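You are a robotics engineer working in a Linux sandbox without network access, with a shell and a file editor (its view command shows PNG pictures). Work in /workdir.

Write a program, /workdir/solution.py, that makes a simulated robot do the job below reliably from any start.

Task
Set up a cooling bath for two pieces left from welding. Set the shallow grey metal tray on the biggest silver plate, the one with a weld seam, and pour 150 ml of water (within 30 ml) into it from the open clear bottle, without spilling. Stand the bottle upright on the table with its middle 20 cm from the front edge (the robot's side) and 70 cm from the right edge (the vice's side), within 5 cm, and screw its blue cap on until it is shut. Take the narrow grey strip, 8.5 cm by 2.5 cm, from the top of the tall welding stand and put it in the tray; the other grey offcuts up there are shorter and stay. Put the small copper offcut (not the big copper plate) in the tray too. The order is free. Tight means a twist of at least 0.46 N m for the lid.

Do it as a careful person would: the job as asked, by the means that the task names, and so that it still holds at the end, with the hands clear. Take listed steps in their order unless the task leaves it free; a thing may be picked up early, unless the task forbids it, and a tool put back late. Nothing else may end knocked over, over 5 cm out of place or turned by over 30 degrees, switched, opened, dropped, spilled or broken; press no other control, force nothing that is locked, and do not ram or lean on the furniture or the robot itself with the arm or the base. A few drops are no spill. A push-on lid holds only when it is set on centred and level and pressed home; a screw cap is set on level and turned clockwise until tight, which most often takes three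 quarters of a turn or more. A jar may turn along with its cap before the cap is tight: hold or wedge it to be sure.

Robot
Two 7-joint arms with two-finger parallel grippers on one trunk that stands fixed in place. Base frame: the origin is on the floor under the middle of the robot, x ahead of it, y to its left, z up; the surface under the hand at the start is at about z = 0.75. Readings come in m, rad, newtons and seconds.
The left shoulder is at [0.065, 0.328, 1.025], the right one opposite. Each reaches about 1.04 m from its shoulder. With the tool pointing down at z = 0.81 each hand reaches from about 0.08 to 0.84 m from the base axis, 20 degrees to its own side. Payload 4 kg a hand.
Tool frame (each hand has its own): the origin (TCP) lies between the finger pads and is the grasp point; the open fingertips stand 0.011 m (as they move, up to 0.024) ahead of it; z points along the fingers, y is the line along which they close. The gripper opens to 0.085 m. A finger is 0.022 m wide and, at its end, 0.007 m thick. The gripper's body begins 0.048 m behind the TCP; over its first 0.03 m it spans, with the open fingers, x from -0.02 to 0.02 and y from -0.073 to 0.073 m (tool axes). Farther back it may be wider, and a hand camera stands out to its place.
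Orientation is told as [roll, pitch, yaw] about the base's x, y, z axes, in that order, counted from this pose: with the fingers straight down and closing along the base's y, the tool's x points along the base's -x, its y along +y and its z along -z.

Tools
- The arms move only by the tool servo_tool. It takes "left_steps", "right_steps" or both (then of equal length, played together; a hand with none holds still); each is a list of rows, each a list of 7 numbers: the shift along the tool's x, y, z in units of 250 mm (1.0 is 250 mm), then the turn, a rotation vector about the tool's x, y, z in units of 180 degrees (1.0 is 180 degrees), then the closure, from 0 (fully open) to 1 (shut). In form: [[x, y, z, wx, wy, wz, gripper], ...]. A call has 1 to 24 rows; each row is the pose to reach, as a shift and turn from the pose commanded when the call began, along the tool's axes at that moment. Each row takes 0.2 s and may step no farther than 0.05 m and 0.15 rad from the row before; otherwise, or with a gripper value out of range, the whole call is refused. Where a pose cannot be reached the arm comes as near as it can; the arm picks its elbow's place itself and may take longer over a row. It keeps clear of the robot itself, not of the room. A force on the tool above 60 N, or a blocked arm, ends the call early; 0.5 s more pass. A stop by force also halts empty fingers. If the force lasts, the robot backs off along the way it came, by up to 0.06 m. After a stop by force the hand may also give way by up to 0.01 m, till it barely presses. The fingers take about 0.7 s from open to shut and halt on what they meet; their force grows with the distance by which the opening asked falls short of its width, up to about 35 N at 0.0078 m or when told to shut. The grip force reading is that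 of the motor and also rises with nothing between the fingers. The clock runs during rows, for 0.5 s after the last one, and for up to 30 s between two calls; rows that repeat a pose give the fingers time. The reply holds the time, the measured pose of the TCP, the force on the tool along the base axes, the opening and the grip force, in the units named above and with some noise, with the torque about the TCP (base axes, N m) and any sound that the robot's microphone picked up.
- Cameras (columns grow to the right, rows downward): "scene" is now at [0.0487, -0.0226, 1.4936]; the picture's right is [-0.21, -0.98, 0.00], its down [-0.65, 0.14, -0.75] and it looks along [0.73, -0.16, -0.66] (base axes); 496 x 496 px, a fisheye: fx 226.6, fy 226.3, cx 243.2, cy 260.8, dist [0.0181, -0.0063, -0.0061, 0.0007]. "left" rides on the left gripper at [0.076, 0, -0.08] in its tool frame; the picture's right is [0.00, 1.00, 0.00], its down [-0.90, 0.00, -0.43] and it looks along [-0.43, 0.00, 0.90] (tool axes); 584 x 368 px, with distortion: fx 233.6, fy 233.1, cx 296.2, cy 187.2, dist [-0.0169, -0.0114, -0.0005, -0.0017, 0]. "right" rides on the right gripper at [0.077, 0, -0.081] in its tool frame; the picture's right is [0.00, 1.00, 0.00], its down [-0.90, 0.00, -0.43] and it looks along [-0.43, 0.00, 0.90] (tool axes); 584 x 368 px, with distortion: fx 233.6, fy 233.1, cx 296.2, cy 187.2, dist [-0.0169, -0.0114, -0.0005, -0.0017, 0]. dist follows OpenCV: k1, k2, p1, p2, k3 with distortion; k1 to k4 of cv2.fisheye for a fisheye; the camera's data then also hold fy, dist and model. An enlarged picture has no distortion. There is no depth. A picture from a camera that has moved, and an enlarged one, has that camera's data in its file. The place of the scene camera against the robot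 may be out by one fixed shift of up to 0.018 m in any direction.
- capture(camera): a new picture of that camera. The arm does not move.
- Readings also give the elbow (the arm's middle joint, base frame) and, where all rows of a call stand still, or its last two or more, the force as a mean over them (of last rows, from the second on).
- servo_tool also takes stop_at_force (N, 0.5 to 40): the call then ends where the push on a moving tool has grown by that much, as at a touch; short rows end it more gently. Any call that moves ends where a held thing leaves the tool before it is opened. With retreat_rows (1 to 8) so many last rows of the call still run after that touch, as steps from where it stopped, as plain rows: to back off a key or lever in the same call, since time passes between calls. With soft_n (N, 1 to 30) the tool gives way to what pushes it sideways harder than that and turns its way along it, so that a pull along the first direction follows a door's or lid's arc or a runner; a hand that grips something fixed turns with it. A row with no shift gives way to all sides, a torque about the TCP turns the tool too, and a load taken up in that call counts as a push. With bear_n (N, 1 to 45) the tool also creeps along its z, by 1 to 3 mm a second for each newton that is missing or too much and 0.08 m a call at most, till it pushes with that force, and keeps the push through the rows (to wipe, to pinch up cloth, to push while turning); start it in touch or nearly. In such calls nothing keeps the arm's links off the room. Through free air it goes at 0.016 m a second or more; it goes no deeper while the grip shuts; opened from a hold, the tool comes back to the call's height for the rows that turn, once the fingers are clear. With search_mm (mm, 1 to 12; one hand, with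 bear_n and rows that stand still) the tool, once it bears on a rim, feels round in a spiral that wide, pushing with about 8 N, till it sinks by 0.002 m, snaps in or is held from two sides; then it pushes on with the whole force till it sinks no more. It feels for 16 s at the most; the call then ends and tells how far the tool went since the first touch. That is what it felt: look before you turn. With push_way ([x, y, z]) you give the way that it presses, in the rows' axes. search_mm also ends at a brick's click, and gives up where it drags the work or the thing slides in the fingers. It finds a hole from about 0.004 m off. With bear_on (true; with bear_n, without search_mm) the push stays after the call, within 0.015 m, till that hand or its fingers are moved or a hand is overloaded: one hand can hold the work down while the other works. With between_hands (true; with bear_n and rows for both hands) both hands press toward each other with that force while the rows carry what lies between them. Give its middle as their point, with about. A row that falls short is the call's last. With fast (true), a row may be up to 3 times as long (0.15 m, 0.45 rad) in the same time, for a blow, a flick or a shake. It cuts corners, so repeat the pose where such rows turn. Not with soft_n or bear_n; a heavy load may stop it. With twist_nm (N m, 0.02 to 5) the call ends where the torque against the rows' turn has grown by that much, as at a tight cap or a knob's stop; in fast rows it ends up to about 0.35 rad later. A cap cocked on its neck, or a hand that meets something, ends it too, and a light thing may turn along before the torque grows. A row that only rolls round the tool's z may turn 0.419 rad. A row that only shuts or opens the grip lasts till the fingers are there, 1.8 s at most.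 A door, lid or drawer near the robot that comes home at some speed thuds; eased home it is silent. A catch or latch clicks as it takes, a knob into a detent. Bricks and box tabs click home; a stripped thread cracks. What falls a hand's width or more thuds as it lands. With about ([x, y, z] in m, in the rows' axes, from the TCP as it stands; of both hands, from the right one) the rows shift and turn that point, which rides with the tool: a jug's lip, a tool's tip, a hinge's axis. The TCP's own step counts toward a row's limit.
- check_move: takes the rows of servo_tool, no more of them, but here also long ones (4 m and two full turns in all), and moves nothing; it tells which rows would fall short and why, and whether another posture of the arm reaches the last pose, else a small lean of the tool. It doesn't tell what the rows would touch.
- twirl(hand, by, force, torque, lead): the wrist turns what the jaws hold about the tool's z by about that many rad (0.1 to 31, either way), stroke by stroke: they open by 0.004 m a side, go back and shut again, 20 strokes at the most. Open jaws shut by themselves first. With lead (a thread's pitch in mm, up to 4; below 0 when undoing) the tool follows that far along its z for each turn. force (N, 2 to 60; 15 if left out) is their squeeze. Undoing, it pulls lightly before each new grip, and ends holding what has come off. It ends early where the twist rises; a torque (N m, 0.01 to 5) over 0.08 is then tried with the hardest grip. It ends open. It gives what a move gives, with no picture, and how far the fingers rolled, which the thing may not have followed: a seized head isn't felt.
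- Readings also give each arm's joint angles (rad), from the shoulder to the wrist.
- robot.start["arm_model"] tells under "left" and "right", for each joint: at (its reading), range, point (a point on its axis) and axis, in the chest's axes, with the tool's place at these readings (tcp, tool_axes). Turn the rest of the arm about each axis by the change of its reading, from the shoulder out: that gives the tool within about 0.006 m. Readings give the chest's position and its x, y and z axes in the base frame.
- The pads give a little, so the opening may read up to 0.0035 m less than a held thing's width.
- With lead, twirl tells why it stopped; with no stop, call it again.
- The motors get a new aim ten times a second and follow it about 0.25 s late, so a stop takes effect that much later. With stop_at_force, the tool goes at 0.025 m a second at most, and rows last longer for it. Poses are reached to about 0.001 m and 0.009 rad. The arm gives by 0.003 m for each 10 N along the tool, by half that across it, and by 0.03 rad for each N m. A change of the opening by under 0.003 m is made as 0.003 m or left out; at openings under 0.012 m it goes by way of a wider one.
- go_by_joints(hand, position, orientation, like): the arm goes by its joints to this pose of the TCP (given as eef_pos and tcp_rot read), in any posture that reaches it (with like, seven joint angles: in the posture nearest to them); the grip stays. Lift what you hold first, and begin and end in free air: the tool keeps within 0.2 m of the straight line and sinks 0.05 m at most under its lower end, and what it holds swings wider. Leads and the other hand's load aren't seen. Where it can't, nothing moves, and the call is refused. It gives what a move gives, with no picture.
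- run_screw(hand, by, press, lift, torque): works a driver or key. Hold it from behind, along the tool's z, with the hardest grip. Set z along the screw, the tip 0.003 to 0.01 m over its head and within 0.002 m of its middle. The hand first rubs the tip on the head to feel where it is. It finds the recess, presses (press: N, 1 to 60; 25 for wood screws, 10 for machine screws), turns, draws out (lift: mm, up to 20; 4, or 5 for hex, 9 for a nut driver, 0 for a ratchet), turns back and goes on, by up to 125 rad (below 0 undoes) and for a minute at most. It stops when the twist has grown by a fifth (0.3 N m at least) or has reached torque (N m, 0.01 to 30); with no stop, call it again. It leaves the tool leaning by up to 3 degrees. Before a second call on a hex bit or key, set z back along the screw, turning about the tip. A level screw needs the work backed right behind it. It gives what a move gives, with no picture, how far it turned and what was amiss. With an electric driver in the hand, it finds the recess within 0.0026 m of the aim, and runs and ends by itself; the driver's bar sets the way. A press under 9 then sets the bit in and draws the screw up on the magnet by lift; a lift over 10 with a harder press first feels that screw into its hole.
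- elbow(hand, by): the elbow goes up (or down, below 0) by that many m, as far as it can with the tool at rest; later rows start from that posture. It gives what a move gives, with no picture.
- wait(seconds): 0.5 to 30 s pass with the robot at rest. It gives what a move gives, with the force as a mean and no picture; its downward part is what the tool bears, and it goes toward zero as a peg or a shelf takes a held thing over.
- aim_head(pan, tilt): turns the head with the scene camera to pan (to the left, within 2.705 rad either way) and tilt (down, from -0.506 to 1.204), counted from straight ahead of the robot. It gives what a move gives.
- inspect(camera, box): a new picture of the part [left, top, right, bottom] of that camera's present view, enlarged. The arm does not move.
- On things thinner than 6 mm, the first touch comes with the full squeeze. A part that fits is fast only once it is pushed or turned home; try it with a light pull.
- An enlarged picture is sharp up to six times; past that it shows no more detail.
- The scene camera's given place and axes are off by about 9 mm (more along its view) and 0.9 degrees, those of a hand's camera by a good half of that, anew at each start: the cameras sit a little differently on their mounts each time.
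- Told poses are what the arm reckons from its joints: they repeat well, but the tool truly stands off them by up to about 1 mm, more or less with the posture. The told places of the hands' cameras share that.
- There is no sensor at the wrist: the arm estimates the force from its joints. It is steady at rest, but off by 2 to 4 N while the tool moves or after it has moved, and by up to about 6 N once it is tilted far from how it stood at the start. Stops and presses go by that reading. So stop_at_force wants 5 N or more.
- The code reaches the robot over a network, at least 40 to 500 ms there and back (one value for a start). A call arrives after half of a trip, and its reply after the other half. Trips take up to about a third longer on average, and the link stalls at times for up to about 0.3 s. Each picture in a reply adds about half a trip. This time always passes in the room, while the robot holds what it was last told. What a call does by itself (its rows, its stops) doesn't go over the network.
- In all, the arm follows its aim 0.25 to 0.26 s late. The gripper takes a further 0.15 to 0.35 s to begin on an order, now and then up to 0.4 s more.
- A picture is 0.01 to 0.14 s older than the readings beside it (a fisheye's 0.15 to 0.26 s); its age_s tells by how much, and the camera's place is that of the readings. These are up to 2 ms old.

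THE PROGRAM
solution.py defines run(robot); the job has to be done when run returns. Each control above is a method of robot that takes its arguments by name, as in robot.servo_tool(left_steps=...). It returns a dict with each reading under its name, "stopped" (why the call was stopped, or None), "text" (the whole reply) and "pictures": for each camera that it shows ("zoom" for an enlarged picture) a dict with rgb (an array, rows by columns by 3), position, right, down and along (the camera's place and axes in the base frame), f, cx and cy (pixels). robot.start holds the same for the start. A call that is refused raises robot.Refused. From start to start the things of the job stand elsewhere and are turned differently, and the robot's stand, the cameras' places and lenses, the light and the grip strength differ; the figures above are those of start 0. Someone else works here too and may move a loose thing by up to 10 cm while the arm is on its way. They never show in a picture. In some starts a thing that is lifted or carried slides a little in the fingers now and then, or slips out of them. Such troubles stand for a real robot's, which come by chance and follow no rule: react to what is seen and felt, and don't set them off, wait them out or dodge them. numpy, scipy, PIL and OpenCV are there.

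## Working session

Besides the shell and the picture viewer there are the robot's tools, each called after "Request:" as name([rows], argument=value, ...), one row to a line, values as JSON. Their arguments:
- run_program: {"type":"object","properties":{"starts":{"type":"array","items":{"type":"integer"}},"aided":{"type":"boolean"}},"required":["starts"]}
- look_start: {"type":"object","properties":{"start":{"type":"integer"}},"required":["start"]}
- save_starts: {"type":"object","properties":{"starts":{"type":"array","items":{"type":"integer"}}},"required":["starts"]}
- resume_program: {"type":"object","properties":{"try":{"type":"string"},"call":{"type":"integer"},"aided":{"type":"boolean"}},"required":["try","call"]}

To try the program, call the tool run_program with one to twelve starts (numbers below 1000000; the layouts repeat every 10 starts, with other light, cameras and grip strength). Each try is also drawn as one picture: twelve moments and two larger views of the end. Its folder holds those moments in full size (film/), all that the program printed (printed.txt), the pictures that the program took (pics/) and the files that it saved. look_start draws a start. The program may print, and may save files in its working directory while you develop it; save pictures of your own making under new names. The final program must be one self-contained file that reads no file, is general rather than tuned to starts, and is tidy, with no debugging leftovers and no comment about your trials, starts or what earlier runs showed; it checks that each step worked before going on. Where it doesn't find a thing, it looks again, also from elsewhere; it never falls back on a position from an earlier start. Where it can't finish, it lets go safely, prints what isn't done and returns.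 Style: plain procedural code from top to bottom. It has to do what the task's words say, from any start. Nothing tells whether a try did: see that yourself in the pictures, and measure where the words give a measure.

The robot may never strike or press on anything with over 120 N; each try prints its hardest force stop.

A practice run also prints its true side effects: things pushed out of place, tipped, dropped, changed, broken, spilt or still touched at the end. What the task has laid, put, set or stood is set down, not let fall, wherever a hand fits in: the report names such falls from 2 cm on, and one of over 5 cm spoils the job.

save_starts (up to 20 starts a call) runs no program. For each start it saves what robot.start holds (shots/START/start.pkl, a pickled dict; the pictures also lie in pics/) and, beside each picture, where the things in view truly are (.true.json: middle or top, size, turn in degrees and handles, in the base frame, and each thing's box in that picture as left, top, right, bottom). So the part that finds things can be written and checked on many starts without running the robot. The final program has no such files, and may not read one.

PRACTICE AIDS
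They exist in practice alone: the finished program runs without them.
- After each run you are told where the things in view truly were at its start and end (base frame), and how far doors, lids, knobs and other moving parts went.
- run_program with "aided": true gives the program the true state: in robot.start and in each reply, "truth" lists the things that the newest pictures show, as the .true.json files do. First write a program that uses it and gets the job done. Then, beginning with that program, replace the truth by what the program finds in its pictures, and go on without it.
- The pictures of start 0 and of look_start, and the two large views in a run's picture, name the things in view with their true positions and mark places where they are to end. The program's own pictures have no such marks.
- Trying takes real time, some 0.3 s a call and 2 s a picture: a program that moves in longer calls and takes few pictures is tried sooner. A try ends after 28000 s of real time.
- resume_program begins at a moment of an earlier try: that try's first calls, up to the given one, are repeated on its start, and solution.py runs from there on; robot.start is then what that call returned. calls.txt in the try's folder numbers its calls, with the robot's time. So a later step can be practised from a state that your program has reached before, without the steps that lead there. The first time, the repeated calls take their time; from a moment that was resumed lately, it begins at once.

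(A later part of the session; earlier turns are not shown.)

```bash
cd /workdir; ls; ls src dev runs; wc -l src/* dev/*; cat src/a_head.py src/b_motion.py src/c_camera.py
```

```text
__pycache__
dev
pics
runs
shots
solution.py
src
start0
dev:
arms.py
base.py
build.sh
cam.py
e1.py
ev.sh
fake.py
fake_extra.py
kin.py
lg.py
mont.py
p2.py
p3.py
p4.py
proto.py
shim.py
slides.py
truthfind.py
vfind.py
vt.py

runs:
002_start0
003_start0
004_start0
005_start0
006_start0
007_start1
008_start1
009_start0
009_start2
009_start3
010_start10
010_start11
010_start12
010_start13
010_start14
010_start15
010_start16
010_start17
010_start18
010_start19

src:
a_head.py
b_motion.py
c_camera.py
d_find.py
e_steps.py
    54 src/a_head.py
   291 src/b_motion.py
   110 src/c_camera.py
   245 src/d_find.py
   643 src/e_steps.py
     1 dev/arms.py
    31 dev/base.py
     8 dev/build.sh
    34 dev/cam.py
    17 dev/e1.py
     3 dev/ev.sh
   127 dev/fake.py
     0 dev/fake_extra.py
    37 dev/kin.py
    21 dev/lg.py
    13 dev/mont.py
    40 dev/p2.py
    24 dev/p3.py
    33 dev/p4.py
    94 dev/proto.py
    48 dev/shim.py
    26 dev/slides.py
    34 dev/truthfind.py
    26 dev/vfind.py
    20 dev/vt.py
  1980 total
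"""Sets up a cooling bath on a welding table with a two-armed robot.

The strip and the copper offcut go into the tray, the tray goes onto the welded plate, 150 ml
of water are poured in, and the bottle is stood at its place and capped.

Lengths are in metres in the robot's base frame, angles in degrees and volumes in millilitres.
A "way" is a tool pose [x, y, z, yaw, lean]: the fingers lean from straight down towards the
heading yaw, and the hand camera rides on that side. A "spot" is a thing's [x, y, z, yaw], with
z the height of what it lies on and yaw the heading of its long side.
"""
import cv2
import numpy as np
from scipy import ndimage
from scipy.optimize import brentq, least_squares
from scipy.spatial.transform import Rotation

UP = np.array([0.0, 0.0, 1.0])
FINGERS_DOWN = np.diag([-1.0, 1.0, -1.0])
HANDS = ('left', 'right')

# The job.
WATER_ML = 150.0
BOTTLE_FROM_CORNER = np.array([0.20, 0.70])
CAP_TORQUE = 0.7

# The furniture and the things: length, width and height.
TABLE = 0.75
STAND_TOP = 1.16
HOLE_PITCH = 0.1055
SIZE = {'tray': (0.16, 0.13, 0.03), 'plate': (0.16, 0.11, 0.006), 'strip': (0.085, 0.026, 0.002),
        'copper': (0.06, 0.026, 0.004), 'cap': (0.038, 0.038, 0.016)}
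TRAY_WALL = 0.003
BOTTLE_RADIUS, BOTTLE_HEIGHT = 0.04, 0.218
RING_RADIUS, RING_HEIGHT = 0.0172, 0.198
RING = (0.0185, 0.004, RING_HEIGHT)
LABEL_TOP = 0.13
LEAST_FIT = {'tray': 0.3, 'plate': 0.3, 'strip': 0.3, 'copper': 0.3, 'cap': 0.1, 'bottle': 0.1}

# Parts of the table to keep out of: x and y ranges from its front right corner, and height.
KEEP_OUT = {'stand': ((0.345, 1.5), (1.165, 1.35), 0.44), 'jig': ((0.05, 0.30), (1.28, 1.56), 0.08),
            'tools': ((0.32, 1.5), (0.0, 0.545), 0.05), 'back': ((0.57, 1.5), (0.0, 1.2), 0.05)}

# The robot.
FULL_OPENING = 0.085
UPPER_ARM, FOREARM, WRIST_TO_TCP = 0.421, 0.314, 0.309
SHOULDER = {'left': np.array([0.06, 0.33, 1.025]), 'right': np.array([0.06, -0.33, 1.025])}
MIDDLE_YAW = {'left': -35.0, 'right': 30.0}
PARK = {'left': np.array([0.36, 0.40, 1.14, 0.0, 0.0]), 'right': np.array([0.38, -0.50, 1.10, 0.0, 0.0])}
OVER_ALL = TABLE + BOTTLE_HEIGHT + 0.075
GRIP_HEIGHT, GRIP_LEAN = 0.095, 81.0
CARRY_GAP = 0.028

state = {}  # the robot, its latest readings, its cameras and what its hands hold
world = {}  # where each thing was last seen


# ---------------------------------------------------------------- moving the arms

def call(tool, **arguments):
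    """Uses one of the robot's controls and keeps its readings."""
    reply = getattr(state['robot'], tool)(**arguments)
    state['now'].update(reply)
    return reply


def wrap(angle, period, middle=0.0):
    return (angle - middle + period / 2) % period - period / 2 + middle


def heading(yaw):
    return np.array([np.cos(np.radians(yaw)), np.sin(np.radians(yaw)), 0.0])


def apart(a, b):
    """The level distance between two places."""
    return float(np.hypot(a[0] - b[0], a[1] - b[1]))


def raised(way, by):
    return way + np.array([0.0, 0.0, by, 0.0, 0.0])


def tool_axes(ways):
    """The tool's axes, as columns, for one way or many."""
    yaw, lean = np.radians(ways[..., 3]), np.radians(ways[..., 4])
    x = np.stack([np.cos(yaw) * np.cos(lean), np.sin(yaw) * np.cos(lean), np.sin(lean)], -1)
    y = np.stack([np.sin(yaw), -np.cos(yaw), 0 * yaw], -1)
    return np.stack([x, y, np.cross(x, y)], -1)


def pose(hand):
    turn = Rotation.from_euler('xyz', state['now'][hand + '_tcp_rot'])
    return np.array(state['now'][hand + '_eef_pos']), turn.as_matrix() @ FINGERS_DOWN


def present_way(hand):
    position, axes = pose(hand)
    yaw = np.degrees(np.arctan2(axes[0, 1], -axes[1, 1]))
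    lean = np.degrees(np.arctan2(axes[2, 0], -axes[2, 2]))
    return np.r_[position, wrap(yaw, 360, MIDDLE_YAW[hand]), lean]


def opening(hand):
    return state['now'][hand + '_grip_width']


def tip_reach(width):
    """How far the fingertips, which close on an arc, stand ahead of the TCP."""
    return np.sqrt(0.057 ** 2 - (width / 2 - 0.005) ** 2) - 0.032


def set_grip(hand, width):
    """Opens or shuts the fingers and tells the opening that they came to."""
    state['closure'][hand] = float(np.clip(1 - width / FULL_OPENING, 0, 1))
    call('servo_tool', **{hand + '_steps': [[0, 0, 0, 0, 0, 0, state['closure'][hand]]]})
    return opening(hand)


def follow(hand, poses, **options):
    """Plays (position, axes) pairs as rows. Tells why the arm was stopped, or None."""
    position, axes = pose(hand)
    for first in range(0, len(poses), 24):
        part = poses[first:first + 24]
        rows = [[*(axes.T @ (p - position) / 0.25).tolist(),
                 *(Rotation.from_matrix(axes.T @ a).as_rotvec() / np.pi).tolist(),
                 state['closure'][hand]] for p, a in part]
        stopped = call('servo_tool', **{hand + '_steps': rows}, **options)['stopped']
        if stopped:
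            return stopped
        position, axes = part[-1]
    return None


def spaced(ways, step, turn, ease=0):
    """Ways along a polyline, at most step and turn apart, starting and ending slowly over ease rows."""
    ways = np.array(ways)
    change = np.diff(ways, axis=0)
    rows = np.maximum(np.linalg.norm(change[:, :3], axis=1) / step, np.hypot(*change[:, 3:].T) / turn)
    marks = np.r_[0, np.cumsum(rows + 1e-9)]
    count = int(np.ceil(marks[-1])) + ease
    speed = np.minimum(np.minimum(np.arange(1, count + 1), np.arange(count, 0, -1)), ease + 1)
    along = np.cumsum(speed) / speed.sum() * marks[-1]
    return np.stack([np.interp(along, marks, column) for column in ways.T], -1)


def glide(hand, *ways, step=0.04, turn=7.0, ease=0, **options):
    """Moves in straight lines through the ways. Tells why the arm was stopped, or None."""
    samples = spaced([present_way(hand), *ways], step, turn, ease)
    return follow(hand, list(zip(samples[:, :3], tool_axes(samples))), **options)


def touch_down(hand, way, slack=0.006):
    """Feels down to the way and slightly past it. Tells how far above it the touch came, or None."""
    for force in (6, 9):
        stopped = glide(hand, raised(way, -slack), step=0.002, stop_at_force=force)
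        if not stopped:
            return None
        above = pose(hand)[0][2] - way[2]
        if above < 0.002:
            break
    return above


def lift_elbow(hand):
    """Raises the elbow when it has sagged well below its highest place."""
    highest = arm_joints(hand, present_way(hand)[None])[0][0, 2]
    sag = highest - state['now'][hand + '_elbow'][2]
    if sag > 0.06:
        call('elbow', hand=hand, by=float(sag))


# ---------------------------------------------------------------- keeping clear

def hand_balls(width):
    """Balls [x, y, z, radius] in the tool frame that cover the gripper, its camera and the wrist."""
    balls = [[0.074, 0, -0.092, 0.026], [0.045, 0, -0.10, 0.02]]
    balls += [[0, 0, z, 0.046] for z in (-0.10, -0.14, -0.18, -0.22, -0.26, -0.31)]
    for side in (-1, 1):
        balls += [[0, side * (width / 2 + 0.003), tip_reach(width) - 0.008, 0.011],
                  [0, side * (width / 2 + 0.006), -0.012, 0.014],
                  [0, side * (width / 2 + 0.014), -0.035, 0.017],
                  [0, side * (width / 4 + 0.033), -0.062, 0.022],
                  [0.05, side * 0.022, -0.17, 0.03]]
    return np.array(balls)


def arm_joints(hand, ways):
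    """The elbow at its highest, the wrist, and how much reach is to spare, for each way."""
    along = tool_axes(ways)[:, :, 2]
    wrist = ways[:, :3] - WRIST_TO_TCP * along
    span = np.linalg.norm(wrist - SHOULDER[hand], axis=1, keepdims=True)
    out = (wrist - SHOULDER[hand]) / span
    upward = UP - out * out[:, 2:]
    upward /= np.linalg.norm(upward, axis=1, keepdims=True)
    cosine = np.clip((UPPER_ARM ** 2 + span ** 2 - FOREARM ** 2) / (2 * UPPER_ARM * span), -1, 1)
    elbow = SHOULDER[hand] + UPPER_ARM * (cosine * out + np.sqrt(1 - cosine ** 2) * upward)
    bend = np.arccos(np.clip(np.sum((wrist - elbow) * along, axis=1) / FOREARM, -1, 1))
    bearing = np.degrees(np.arctan2(out[:, 1], out[:, 0]))
    spare = np.min([0.725 - span[:, 0], span[:, 0] - 0.25, 0.2 * (1.98 - bend),
                    0.001 * (165 - np.abs(ways[:, 3] - bearing))], axis=0)
    return elbow, wrist, spare


def robot_balls(hand):
    """Balls in the base frame that cover one arm as it stands, with what it holds."""
    position, axes = pose(hand)
    balls = np.vstack([hand_balls(opening(hand)), state['load'][hand]])
    balls[:, :3] = position + balls[:, :3] @ axes.T
    elbow, wrist = np.array(state['now'][hand + '_elbow']), position - WRIST_TO_TCP * axes[:, 2]
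    links = np.vstack([np.linspace(SHOULDER[hand], elbow, 9), np.linspace(elbow, wrist, 7)])
    return np.vstack([balls, np.c_[links, np.full(len(links), 0.055)]])


def thing_balls(name, spot):
    """Balls in the base frame that cover the bottle or the outline of a flat thing."""
    if name == 'bottle':
        heights = [0.025, 0.05, 0.08, 0.11, 0.14, 0.17, 0.2]
        return np.c_[spot[:3] + np.outer(heights, UP), [0.042] * 5 + [0.035, 0.022]]
    length, width, height = SIZE[name]
    radius = min(max(height, width) / 2, 0.016)
    u, v = np.meshgrid(np.linspace(-1, 1, 5) * (length / 2 - 0.7 * radius),
                       np.linspace(-1, 1, 5 if name == 'tray' else 1) * (width / 2 - 0.7 * radius) * (name == 'tray'))
    middles = spot[:3] + np.outer(u, heading(spot[3])) + np.outer(v, heading(spot[3] + 90)) + UP * height / 2
    return np.c_[middles, np.full(len(middles), radius)]


def in_tool_frame(balls, position, axes):
    return np.c_[(balls[:, :3] - position) @ axes, balls[:, 3]]


def on_table(from_front, from_right):
    """The place on the table at these distances from its front and right edges."""
    table = world['table']
    return table[:3] + from_front * heading(table[3]) + from_right * heading(table[3] + 90)


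def obstacles(ignore):
    """Upright boxes (middle, yaw, half length, half width, corner radius, top) to stay out of."""
    boxes = []
    for name, (xs, ys, height) in KEEP_OUT.items():
        if name not in ignore:
            middle = on_table(np.mean(xs), np.mean(ys))[:2]
            boxes.append((middle, world['table'][3], np.ptp(xs) / 2, np.ptp(ys) / 2, 0.0, TABLE + height))
    for name in ('tray', 'cap', 'copper', 'strip', 'plate'):
        if name in world and name not in ignore and world[name][2] < TABLE + 0.05:
            spot, (length, width, height) = world[name], SIZE[name]
            boxes.append((spot[:2], spot[3], length / 2, width / 2, 0.0, spot[2] + height))
    if 'bottle' in world and 'bottle' not in ignore:
        boxes.append((world['bottle'][:2], 0.0, 0.0, 0.0, BOTTLE_RADIUS, TABLE + 0.18))
        boxes.append((world['bottle'][:2], 0.0, 0.0, 0.0, 0.025, TABLE + BOTTLE_HEIGHT + 0.008))
    return boxes


def clearance(hand, ways, balls, ignore=()):
    """For each way, the least of: the gap to obstacles, that to the other arm, and the spare reach."""
    ways = np.atleast_2d(ways)
    elbow, wrist, spare = arm_joints(hand, ways)
    forearm = np.stack([elbow + (wrist - elbow) * share for share in (0, 0.25, 0.5, 0.75)], 1)
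    points = ways[:, None, :3] + np.einsum('nij,mj->nmi', tool_axes(ways), balls[:, :3])
    points, radii = np.concatenate([points, forearm], 1), np.r_[balls[:, 3], [0.05] * 4]
    gap = spare + 0.01 * (spare > 0)
    for middle, yaw, half_length, half_width, rounding, top in obstacles(ignore):
        offset = points[..., :2] - middle
        outside = np.hypot(np.maximum(np.abs(offset @ heading(yaw)[:2]) - half_length, 0),
                           np.maximum(np.abs(offset @ heading(yaw + 90)[:2]) - half_width, 0)) - rounding
        over = points[..., 2] - top
        distance = np.hypot(np.maximum(outside, 0), np.maximum(over, 0)) + np.minimum(np.maximum(outside, over), 0)
        low = top < TABLE + 0.06
        gap = np.minimum(gap, (distance - radii).min(1) * (3 if low else 1))
    if 'arm' not in ignore:
        other = robot_balls('left' if hand == 'right' else 'right')
        distance = np.linalg.norm(points[:, :, None] - other[:, :3], axis=-1) - other[:, 3]
        gap = np.minimum(gap, (distance.min(2) - radii).min(1) - 0.01)
    return gap


def plan_route(hand, start, goal, levels, balls, ignore=()):
    """Ways from start to goal that cross at the first of the levels where there is room, and their cost."""
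    generator = np.random.default_rng(0)
    for rank, level in enumerate(levels):
        lifted, over = raised(start, max(level - start[2], 0)), raised(goal, max(level - goal[2], 0))
        best, best_cost = None, np.inf
        for trial in range(240):
            shares = np.sort(generator.uniform(0.1, 0.9, min(trial, 1 + trial % 2)))
            vias = lifted + np.outer(shares, over - lifted)
            vias[:, :2] += generator.normal(0, 0.11, (len(shares), 2))
            vias[:, 0] = np.maximum(vias[:, 0], world['table'][0] + 0.07)
            if trial % 3 == 2:
                vias[:, 2] = max(lifted[2], over[2])
            ways = [start, lifted, *vias, over, goal]
            samples = spaced(ways, 0.02, 10.0)
            if 0.01 * len(samples) >= best_cost:
                continue
            gap = clearance(hand, samples, balls, ignore)
            cost = 0.01 * len(samples) + np.sum(np.maximum(1 - gap / 0.04, 0) ** 2) * 0.2
            if gap.min() > 0 and cost < best_cost:
                best, best_cost = ways[1:], cost
        if best is not None:
            return best, best_cost + 5 * rank
    return None, np.inf


def travel(hand, goal, ignore=()):
    """Takes an empty hand to the goal, over everything that stands on the table."""
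    balls = hand_balls(opening(hand))
    for _ in range(3):
        start = present_way(hand)
        direct = spaced([start, goal], 0.02, 10.0)
        if apart(start, goal) < 0.06 and clearance(hand, direct, balls, ignore).min() > 0:
            ways = [goal]
        else:
            start = back_out(hand, balls, ignore)
            ways = plan_route(hand, start, goal, [OVER_ALL, STAND_TOP + 0.11], balls, ignore)[0]
        if ways is None:
            raise RuntimeError('the %s hand has no free way' % hand)
        stopped = glide(hand, *ways)
        lift_elbow(hand)
        if not stopped and np.linalg.norm(pose(hand)[0] - goal[:3]) < 0.01:
            return
    raise RuntimeError('the %s hand did not get where it was sent' % hand)


def back_out(hand, balls, ignore):
    """Rises straight up while the hand stands too close to something to plan from there."""
    for _ in range(6):
        if clearance(hand, present_way(hand), balls, ignore)[0] > 0:
            break
        glide(hand, raised(present_way(hand), 0.04), step=0.02)
    return present_way(hand)


def park(hand):
    if np.abs(present_way(hand) - PARK[hand])[:3].max() > 0.02:
        travel(hand, PARK[hand])


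def unfold_arms():
    """Brings both arms into the posture with the elbow up and every joint far from its limits."""
    for hand, height in (('left', STAND_TOP + 0.12), ('right', STAND_TOP)):
        way = np.array([0.33, SHOULDER[hand][1], height, 0.0, 0.0])
        position, axes = pose(hand)
        follow(hand, [(p, axes) for p in np.linspace(position, way[:3], 7)[1:]])
        call('go_by_joints', hand=hand, position=way[:3].tolist(), orientation=[0.0, 0.0, float(np.pi)],
             like=[0.0, 0.0, 0.0, 1.5, 0.0, 1.6, 0.0])
        glide(hand, PARK[hand])


# ---------------------------------------------------------------- pictures

def as_view(camera, picture):
    """A picture with its camera's data and with the balls that may hide things in it."""
    view = {key: picture[key] for key in ('rgb', 'f', 'cx', 'cy', 'fy', 'dist', 'model') if key in picture}
    axes = np.column_stack([picture['right'], picture['down'], picture['along']])
    view.update(camera=camera, position=np.array(picture['position']), axes=Rotation.from_matrix(axes).as_matrix(),
                robot=np.vstack([robot_balls(hand) for hand in HANDS]))
    if 'dist' in view:
        state['plain view'][camera] = (view, pose(camera) if camera in HANDS else None)
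    return view


def look(camera):
    return as_view(camera, call('capture', camera=camera)['pictures'][camera])


def zoom(camera, point, radius):
    """An enlarged view of what lies within radius of the point."""
    view, then = state['plain view'][camera]
    if camera in HANDS:
        position, axes = pose(camera)
        turn = axes @ then[1].T
        view = dict(view, position=position + turn @ (view['position'] - then[0]), axes=turn @ view['axes'])
    size = np.array(view['rgb'].shape[1::-1])
    rim = project(view, point[:3] + radius * np.vstack([np.eye(3), -np.eye(3)]))
    low, high = np.clip(rim.min(0), 0, size), np.clip(rim.max(0), 0, size)
    half = size / 2 * np.clip(((high - low) / size).max(), 1 / 6, 1)
    middle = np.clip((low + high) / 2, half, size - half)
    box = [int(round(v)) for v in (*(middle - half), *(middle + half))]
    return as_view(camera, call('inspect', camera=camera, box=box)['pictures']['zoom'])


def true_camera(view, fix=None):
    """The camera's place and axes with the correction for its mount."""
    fix = state['mount fix'][view['camera']] if fix is None else fix
    return view['position'] + view['axes'] @ fix[:3], view['axes'] @ Rotation.from_rotvec(fix[3:]).as_matrix()


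def through_lens(view, x, y):
    """Where directions (x, y, 1) in the camera's axes land in the picture."""
    if view.get('model') == 'fisheye':
        k, r = view['dist'], np.hypot(x, y) + 1e-12
        t = np.arctan(r)
        scale = t * (1 + k[0] * t ** 2 + k[1] * t ** 4 + k[2] * t ** 6 + k[3] * t ** 8) / r
        x, y = x * scale, y * scale
    elif 'dist' in view:
        k, r2 = view['dist'], np.minimum(x * x + y * y, 3.0)
        scale = 1 + k[0] * r2 + k[1] * r2 ** 2 + k[4] * r2 ** 3
        x, y = (x * scale + 2 * k[2] * x * y + k[3] * (r2 + 2 * x * x),
                y * scale + 2 * k[3] * x * y + k[2] * (r2 + 2 * y * y))
    return np.stack([view['f'] * x + view['cx'], view.get('fy', view['f']) * y + view['cy']], -1)


def project(view, points, fix=None):
    position, axes = true_camera(view, fix)
    local = (points - position) @ axes
    depth = np.maximum(local[..., 2], 0.05 * np.linalg.norm(local, axis=-1))
    return through_lens(view, local[..., 0] / depth, local[..., 1] / depth)


def onto_level(view, pixels, z):
    """The points at height z that the pixels show."""
    xy = (pixels - [view['cx'], view['cy']]) / view['f']
    for _ in range(25):
        xy = xy + (pixels - through_lens(view, xy[..., 0], xy[..., 1])) / view['f']
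    position, axes = true_camera(view)
    rays = np.concatenate([xy, np.ones_like(xy[..., :1])], -1) @ axes.T
    return position + rays * (z - position[2]) / np.minimum(rays[..., 2:], -1e-6)


def sample(view, points):
    """The colours that a sheet of points has in the view, and which of them lie in the picture."""
    pixels = project(view, points).astype(np.float32)
    image = view['rgb'].astype(np.float32)
    shrink = np.median(np.linalg.norm(np.diff(pixels[::8], axis=1), axis=-1))
    if shrink > 1.3:
        image = cv2.GaussianBlur(image, (0, 0), min(0.4 * shrink, 4.0))
    inside = np.all((pixels > 2) & (pixels < np.array(image.shape[1::-1]) - 3), axis=-1)
    return cv2.remap(image, pixels, None, cv2.INTER_CUBIC, borderMode=cv2.BORDER_REPLICATE), inside


def hidden(view, points, balls):
    """Which of the points lie behind one of the balls."""
    position = true_camera(view)[0]
    rays = points - position
    length = np.linalg.norm(rays, axis=-1, keepdims=True)
    offsets = balls[:, :3] - position
    keep = np.linalg.norm(offsets, axis=1) > balls[:, 3] + 0.015
    offsets, radii = offsets[keep], balls[keep, 3]
    along = (rays / length) @ offsets.T
    miss = np.sum(offsets ** 2, axis=1) - along ** 2
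    return np.any((miss < radii ** 2) & (along > 0) & (along < length), axis=-1)


def level_sheet(middle, half, step, yaw=0.0):
    """A level grid of points round the middle; columns run along the heading yaw."""
    u, v = (np.arange(-round(h / step), round(h / step) + 1) * step for h in half)
    return middle[:3] + u[None, :, None] * heading(yaw) + v[:, None, None] * heading(yaw + 90)


def from_above(view, sheet, balls=None):
    """The view's colours on a level sheet, and where it has a free sight of it."""
    image, inside = sample(view, sheet)
    balls = view['robot'] if balls is None else np.vstack([view['robot'], balls])
    covered = hidden(view, sheet[::4, ::4], balls).astype(np.uint8)
    covered = cv2.resize(cv2.dilate(covered, np.ones((2, 2), np.uint8)), inside.shape[::-1])
    return image, inside & (covered == 0)
```

```bash
cd /workdir; cat src/d_find.py
```

```text
# ---------------------------------------------------------------- the table and the cameras

def blurred(image, sigma):
    return cv2.GaussianBlur(image, (0, 0), sigma)


def brightness(image):
    return np.log(np.maximum(image.mean(-1), 0) + 8)


def peaks(score, spacing, least):
    """Rows and columns of the local maxima that reach the least score, best first."""
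    found = np.argwhere((score == ndimage.maximum_filter(score, spacing)) & (score >= least))
    return found[np.argsort(-score[tuple(found.T)])]


def holes_in(view):
    """The pixels at which the view shows the table's dark round holes."""
    sheet = level_sheet(np.array([0.52, -0.2, TABLE]), (0.4, 0.84), 0.002)
    image, free = from_above(view, sheet)
    grey = blurred(brightness(image), 1.0)
    rim = np.zeros((17, 17), np.uint8)
    cv2.circle(rim, (8, 8), 7, 1)
    depth = cv2.erode(grey, rim) - blurred(grey, 1.5)
    rays = sheet - view['position']
    detail = view['f'] * -rays[..., 2] / np.sum(rays ** 2, axis=-1)
    usable = cv2.erode((free & (detail > 280)).astype(np.uint8), np.ones((19, 19), np.uint8), borderValue=0)
    middles = []
    for row, column in peaks(depth * usable, 15, 0.3):
        patch = np.s_[row - 7:row + 8, column - 7:column + 8]
        dark = np.clip(np.median(grey[patch]) - grey[patch] - 0.15, 0, 0.3)
        if 20 < dark.sum() / 0.3 < 110:
            middles.append(np.average(sheet[patch], axis=(0, 1), weights=dark))
    return project(view, np.reshape(middles, (-1, 3)))


def grid_phase(points, yaw):
    """Where a square grid of holes with this heading lies among the points, and how well it fits them."""
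    waves = np.exp(2j * np.pi / HOLE_PITCH * points @ np.array([heading(yaw), heading(yaw + 90)]).T).mean(0)
    return np.angle(waves) * HOLE_PITCH / (2 * np.pi), np.abs(waves).sum()


def holes_at(cells, grid):
    """The holes at these cells of a grid that is given as [offset, offset, pitch, pitch, yaw]."""
    return TABLE * UP + (cells * grid[2:4] + grid[:2]) @ np.array([heading(grid[4]), heading(grid[4] + 90)])


def match_holes(view, pixels, grid, rough):
    """The grid's cells that the pixels show, and those pixels. A rough match allows for a shifted camera."""
    found = onto_level(view, pixels, TABLE)
    along = found @ np.array([heading(grid[4]), heading(grid[4] + 90)]).T - grid[:2]
    if rough and len(found):
        along -= wrap(grid_phase(found, grid[4])[0] - grid[:2], HOLE_PITCH)
    cells = np.round(along / grid[2:4])
    good = np.linalg.norm(along - cells * grid[2:4], axis=1) < (0.018 if rough else 0.004)
    return cells[good], pixels[good]


def calibrate(views):
    """Corrects the cameras' mounts until all views agree on the grid of holes. Returns the holes and their heading."""
    pixels = [holes_in(view) for view in views]
    by_hands = np.vstack([onto_level(view, seen, TABLE) for view, seen in zip(views, pixels) if view['camera'] in HANDS])
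    if len(by_hands) < 40:
        raise RuntimeError('the table is not to be seen')
    yaw = max(np.arange(-15, 15, 0.25), key=lambda angle: grid_phase(by_hands, angle)[1])
    spread = np.repeat([0.005, 0.008, 0.005, 0.008, 0.015, 0.015], 3)

    def misfit(unknowns):
        state['mount fix'].update(zip((*HANDS, 'scene'), unknowns[:18].reshape(3, 6)))
        errors = [(project(view, holes_at(cells, unknowns[18:])) - seen).ravel() * 500 / view['f']
                  for view, (cells, seen) in zip(views, matches)]
        return np.concatenate([*errors, 0.7 * unknowns[:18] / spread])

    unknowns = np.r_[np.zeros(18), grid_phase(by_hands, yaw)[0], HOLE_PITCH, HOLE_PITCH, yaw]
    for rough in (True, False):
        matches = [match_holes(view, seen, unknowns[18:], rough) for view, seen in zip(views, pixels)]
        unknowns = least_squares(misfit, unknowns, loss='soft_l1', x_scale=np.r_[spread, 0.005, 0.005, 0.001, 0.001, 0.5]).x
    return holes_at(np.vstack([cells for cells, _ in matches]), unknowns[18:]), unknowns[22]


def table_corner(holes, yaw):
    """The spot of the table's front right corner, half a pitch beyond its first row and column of holes."""
    corner = np.array([0.0, 0.0, TABLE])
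    for direction in (heading(yaw), heading(yaw + 90)):
        lines, counts = np.unique(np.round(holes @ direction, 4), return_counts=True)
        corner += (lines[counts >= 3].min() - HOLE_PITCH / 2) * direction
    return np.r_[corner, yaw]


# ---------------------------------------------------------------- finding flat things

def redness(image):
    return (image[..., 0] - image[..., 2]) / (np.maximum(image.sum(-1), 0) + 30)


def edge_field(view, sheet, step, name):
    """The view's gradients of brightness and redness on a sheet, each of length under 1, and its free pixels."""
    standing = thing_balls('bottle', world['bottle']) if 'bottle' in world else None
    image, free = from_above(view, sheet, standing)
    middle = sheet[sheet.shape[0] // 2, sheet.shape[1] // 2]
    sigma = max(0.8, 0.5 * np.linalg.norm(middle - view['position']) / view['f'] / step)
    layers = [blurred(layer, sigma) for layer in (brightness(image), 4 * redness(image))]
    slopes = np.dstack([np.gradient(layer, axis=axis) for axis in (1, 0) for layer in layers]) * sigma
    slopes /= np.sqrt(np.sum(slopes ** 2, axis=-1, keepdims=True) + 0.02 ** 2)
    return (slopes * free[..., None]).astype(np.float32), free.astype(np.float32)


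def side_strengths(fields, turn, shape, lengths):
    """How well each pixel of the turned fields lies amid a straight edge: one along the rows, one along the columns."""
    cos, sin = turn[0, 0], turn[1, 0]
    sums, weights = np.zeros((2, *shape), np.float32), np.zeros((2, *shape), np.float32)
    for slopes, free in fields:
        slopes, free = (cv2.warpAffine(layer, turn, shape[::-1], flags=cv2.INTER_LINEAR | cv2.WARP_INVERSE_MAP)
                        for layer in (slopes, free))
        across = (cos * slopes[..., 2:] - sin * slopes[..., :2], cos * slopes[..., :2] + sin * slopes[..., 2:])
        for side, box in enumerate(((lengths[0], 1), (1, lengths[1]))):
            mean = cv2.blur(np.ascontiguousarray(across[side], np.float32), box, borderType=cv2.BORDER_CONSTANT)
            sums[side] += np.hypot(mean[..., 0], mean[..., 1])
            weights[side] += cv2.blur(free, box, borderType=cv2.BORDER_CONSTANT)
    return (sums + 0.02) / (weights + 0.1)


def match_outline(name, views, middle, reach, step, yaws):
    """The spots within reach of the middle at which the thing's top outline fits the views, as rows [spot, score], best first."""
    length, width, height = SIZE[name]
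    half = np.array(reach) + np.hypot(length, width) / 2
    sheet = level_sheet(middle[:3] + height * UP, half, step)
    fields = [field for field in (edge_field(view, sheet, step, name) for view in views) if field[1].mean() > 0.1]
    found = [np.r_[middle[:4], 0]]
    for yaw in yaws:
        axes = np.array([heading(yaw)[:2], heading(yaw + 90)[:2]])
        size = 2 * np.ceil((np.abs(axes) @ reach + np.array([length, width]) / 2) / step + 1).astype(int) + 1
        turn = np.c_[axes.T, (np.array(sheet.shape[1::-1]) - 1) / 2 - axes.T @ (size - 1) / 2]
        strengths = side_strengths(fields, turn, tuple(size[::-1]), [int(0.45 * side / step) * 2 + 1 for side in (length, width)])
        score = np.ones(size[::-1], np.float32)
        for strength, shift in zip(strengths, ([0, width / 2 / step], [length / 2 / step, 0])):
            for sign in (-1, 1):
                score *= cv2.warpAffine(strength, np.c_[np.eye(2), sign * np.array(shift)], tuple(size))
        for row, column in peaks(score, 9, 0.2 ** 4)[:12]:
            offset = (np.array([column, row]) - (size - 1) / 2) * step @ axes
            if np.all(np.abs(offset) <= reach):
                found.append(np.r_[middle[:2] + offset, middle[2], yaw, score[row, column] ** 0.25])
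    return np.array(sorted(found, key=lambda row: -row[4]))


def level_under(name, place):
    """The height of what a thing at this place lies on."""
    level = TABLE
    for below, rise in (('plate', SIZE['plate'][2]), ('tray', TRAY_WALL)):
        if below in world and name not in (below, 'plate') and lies_over(place, below, 0.0):
            level = max(level, world[below][2] + rise)
    return level


def lies_over(place, name, margin):
    """Whether the place is over a flat thing, at least the margin inside its outline."""
    offset, (length, width, _) = place[:3] - world[name][:3], SIZE[name]
    return bool(abs(offset @ heading(world[name][3])) < length / 2 - margin
                and abs(offset @ heading(world[name][3] + 90)) < width / 2 - margin)


def find_flat(name, views, middle, reach):
    """The spot of the tray, the plate or a piece within reach of the middle, or None."""
    step, turn = (0.003, 3) if name in ('tray', 'plate') else (0.0015, 4)
    rows = match_outline(name, views, middle, reach, step, np.arange(0, 180, turn))
    if name == 'plate' and 'tray' in world:
        rows = rows[[apart(row, world['tray']) > 0.05 for row in rows]]
    state['dbg'] = rows
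    if len(rows) == 0 or rows[0, 4] < LEAST_FIT[name]:
        return None
    spot = rows[0, :4]
    spot[2] = middle[2] if on_stand(middle) else level_under(name, spot)
    best = match_outline(name, views, spot, (0.005, 0.005), step / 3, spot[3] + np.linspace(-turn, turn, 9))[0]
    return best[:4]


# ---------------------------------------------------------------- finding round blue things

def silhouette(view, middle, radius, height, axes):
    """Points on the outline that a cylinder has in the view, and the outward directions there in the picture."""
    angles = np.radians(np.arange(0, 360, 4))
    circle = radius * np.c_[np.cos(angles), np.sin(angles), 0 * angles]
    points = middle + np.vstack([circle - UP * height / 2, circle + UP * height / 2]) @ axes.T
    pixels = project(view, points)
    spread = np.linalg.cholesky(np.cov(pixels.T))
    outward = circle[::2, :2] @ np.linalg.inv(spread)
    outward /= np.linalg.norm(outward, axis=1, keepdims=True)
    return points[np.argmax(outward @ pixels.T, axis=1)], outward


def fit_round(views, middle, radius, height, reach, steps, axes=np.eye(3), balls=None):
    """Shifts a blue cylinder along its axes until its outline fits the views. Returns its middle and how well it fits."""
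    for step in steps:
        ranges = [np.arange(-round(r / step), round(r / step) + 1) * step for r in reach]
        shifts = np.stack(np.meshgrid(*ranges), -1).reshape(-1, 3) @ axes.T
        total, count = np.zeros(len(shifts)), 0
        for view in views:
            points, outward = silhouette(view, middle, radius, height, axes)
            pixels = project(view, points)
            keep = np.all((pixels > 0) & (pixels < view['rgb'].shape[1::-1]), axis=1)
            keep &= ~hidden(view, points, view['robot'] if balls is None else balls)
            if keep.sum() < 12:
                continue
            gap = max(1.2, 0.7 * step * view['f'] / np.linalg.norm(middle - view['position']))
            blue = blurred(-redness(view['rgb'].astype(np.float32)), 0.6 * gap)
            pixels = project(view, points[keep] + shifts[:, None])
            inner, outer = (ndimage.map_coordinates(blue, (pixels + sign * gap * outward[keep]).T[::-1], order=1, mode='nearest')
                            for sign in (-1, 1))
            total += np.tanh((inner - outer) / 0.15).sum(0)
            count += keep.sum()
        middle, reach = middle + shifts[np.argmax(total)], np.minimum(reach, 1.5 * step)
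    return middle, total.max() / max(count, 1)


def find_round(name, views, middle, reach):
    """The spot of the cap, or that of the bottle by the blue ring round its neck, or None."""
    radius, height, rise = (SIZE['cap'][0] / 2, SIZE['cap'][2], SIZE['cap'][2] / 2) if name == 'cap' else RING
    step = 0.002
    sheet = level_sheet(middle[:3] + rise * UP, np.array(reach) + 0.03, step)
    distance = np.linalg.norm(level_sheet(np.zeros(3), (0.036, 0.036), step), axis=-1)
    blue, plain = (distance < 0.014, np.abs(distance - 0.032) < 0.003) if name == 'cap' else (
        np.abs(distance - 0.017) < 0.0015, (distance < 0.01) | (np.abs(distance - 0.025) < 0.002))
    kernel = (blue / blue.sum() - plain / plain.sum()).astype(np.float32)
    total, weight = 0, 0.2
    for view in views:
        image, free = from_above(view, sheet)
        free = cv2.blur(free.astype(np.float32), (19, 19)) > 0.6
        total, weight = total + cv2.filter2D(-redness(image), -1, kernel) * free, weight + free
    found = []
    for row, column in peaks(total / weight, 15, 0.02)[:3]:
        place = sheet[row, column]
        if name == 'cap':
            place = np.r_[place[:2], level_under(name, place) + rise]
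        found.append(fit_round(views, place, radius, height, (0.006, 0.006, 0), (0.0015, 0.0004)))
    state['dbg'] = found
    place, fit = max(found, key=lambda option: option[1], default=(None, 0))
    return np.r_[place - rise * UP, 0.0] if fit > LEAST_FIT[name] else None


def find(name, views, near=None):
    """A thing's spot on the near half of the table, or within a hand's width of the spot near. None if it is not seen."""
    middle, reach = (np.r_[on_table(0.27, 0.8), 0], (0.27, 0.52)) if near is None else (near, (0.125, 0.125))
    return (find_round if name in ('cap', 'bottle') else find_flat)(name, views, middle, reach)
```

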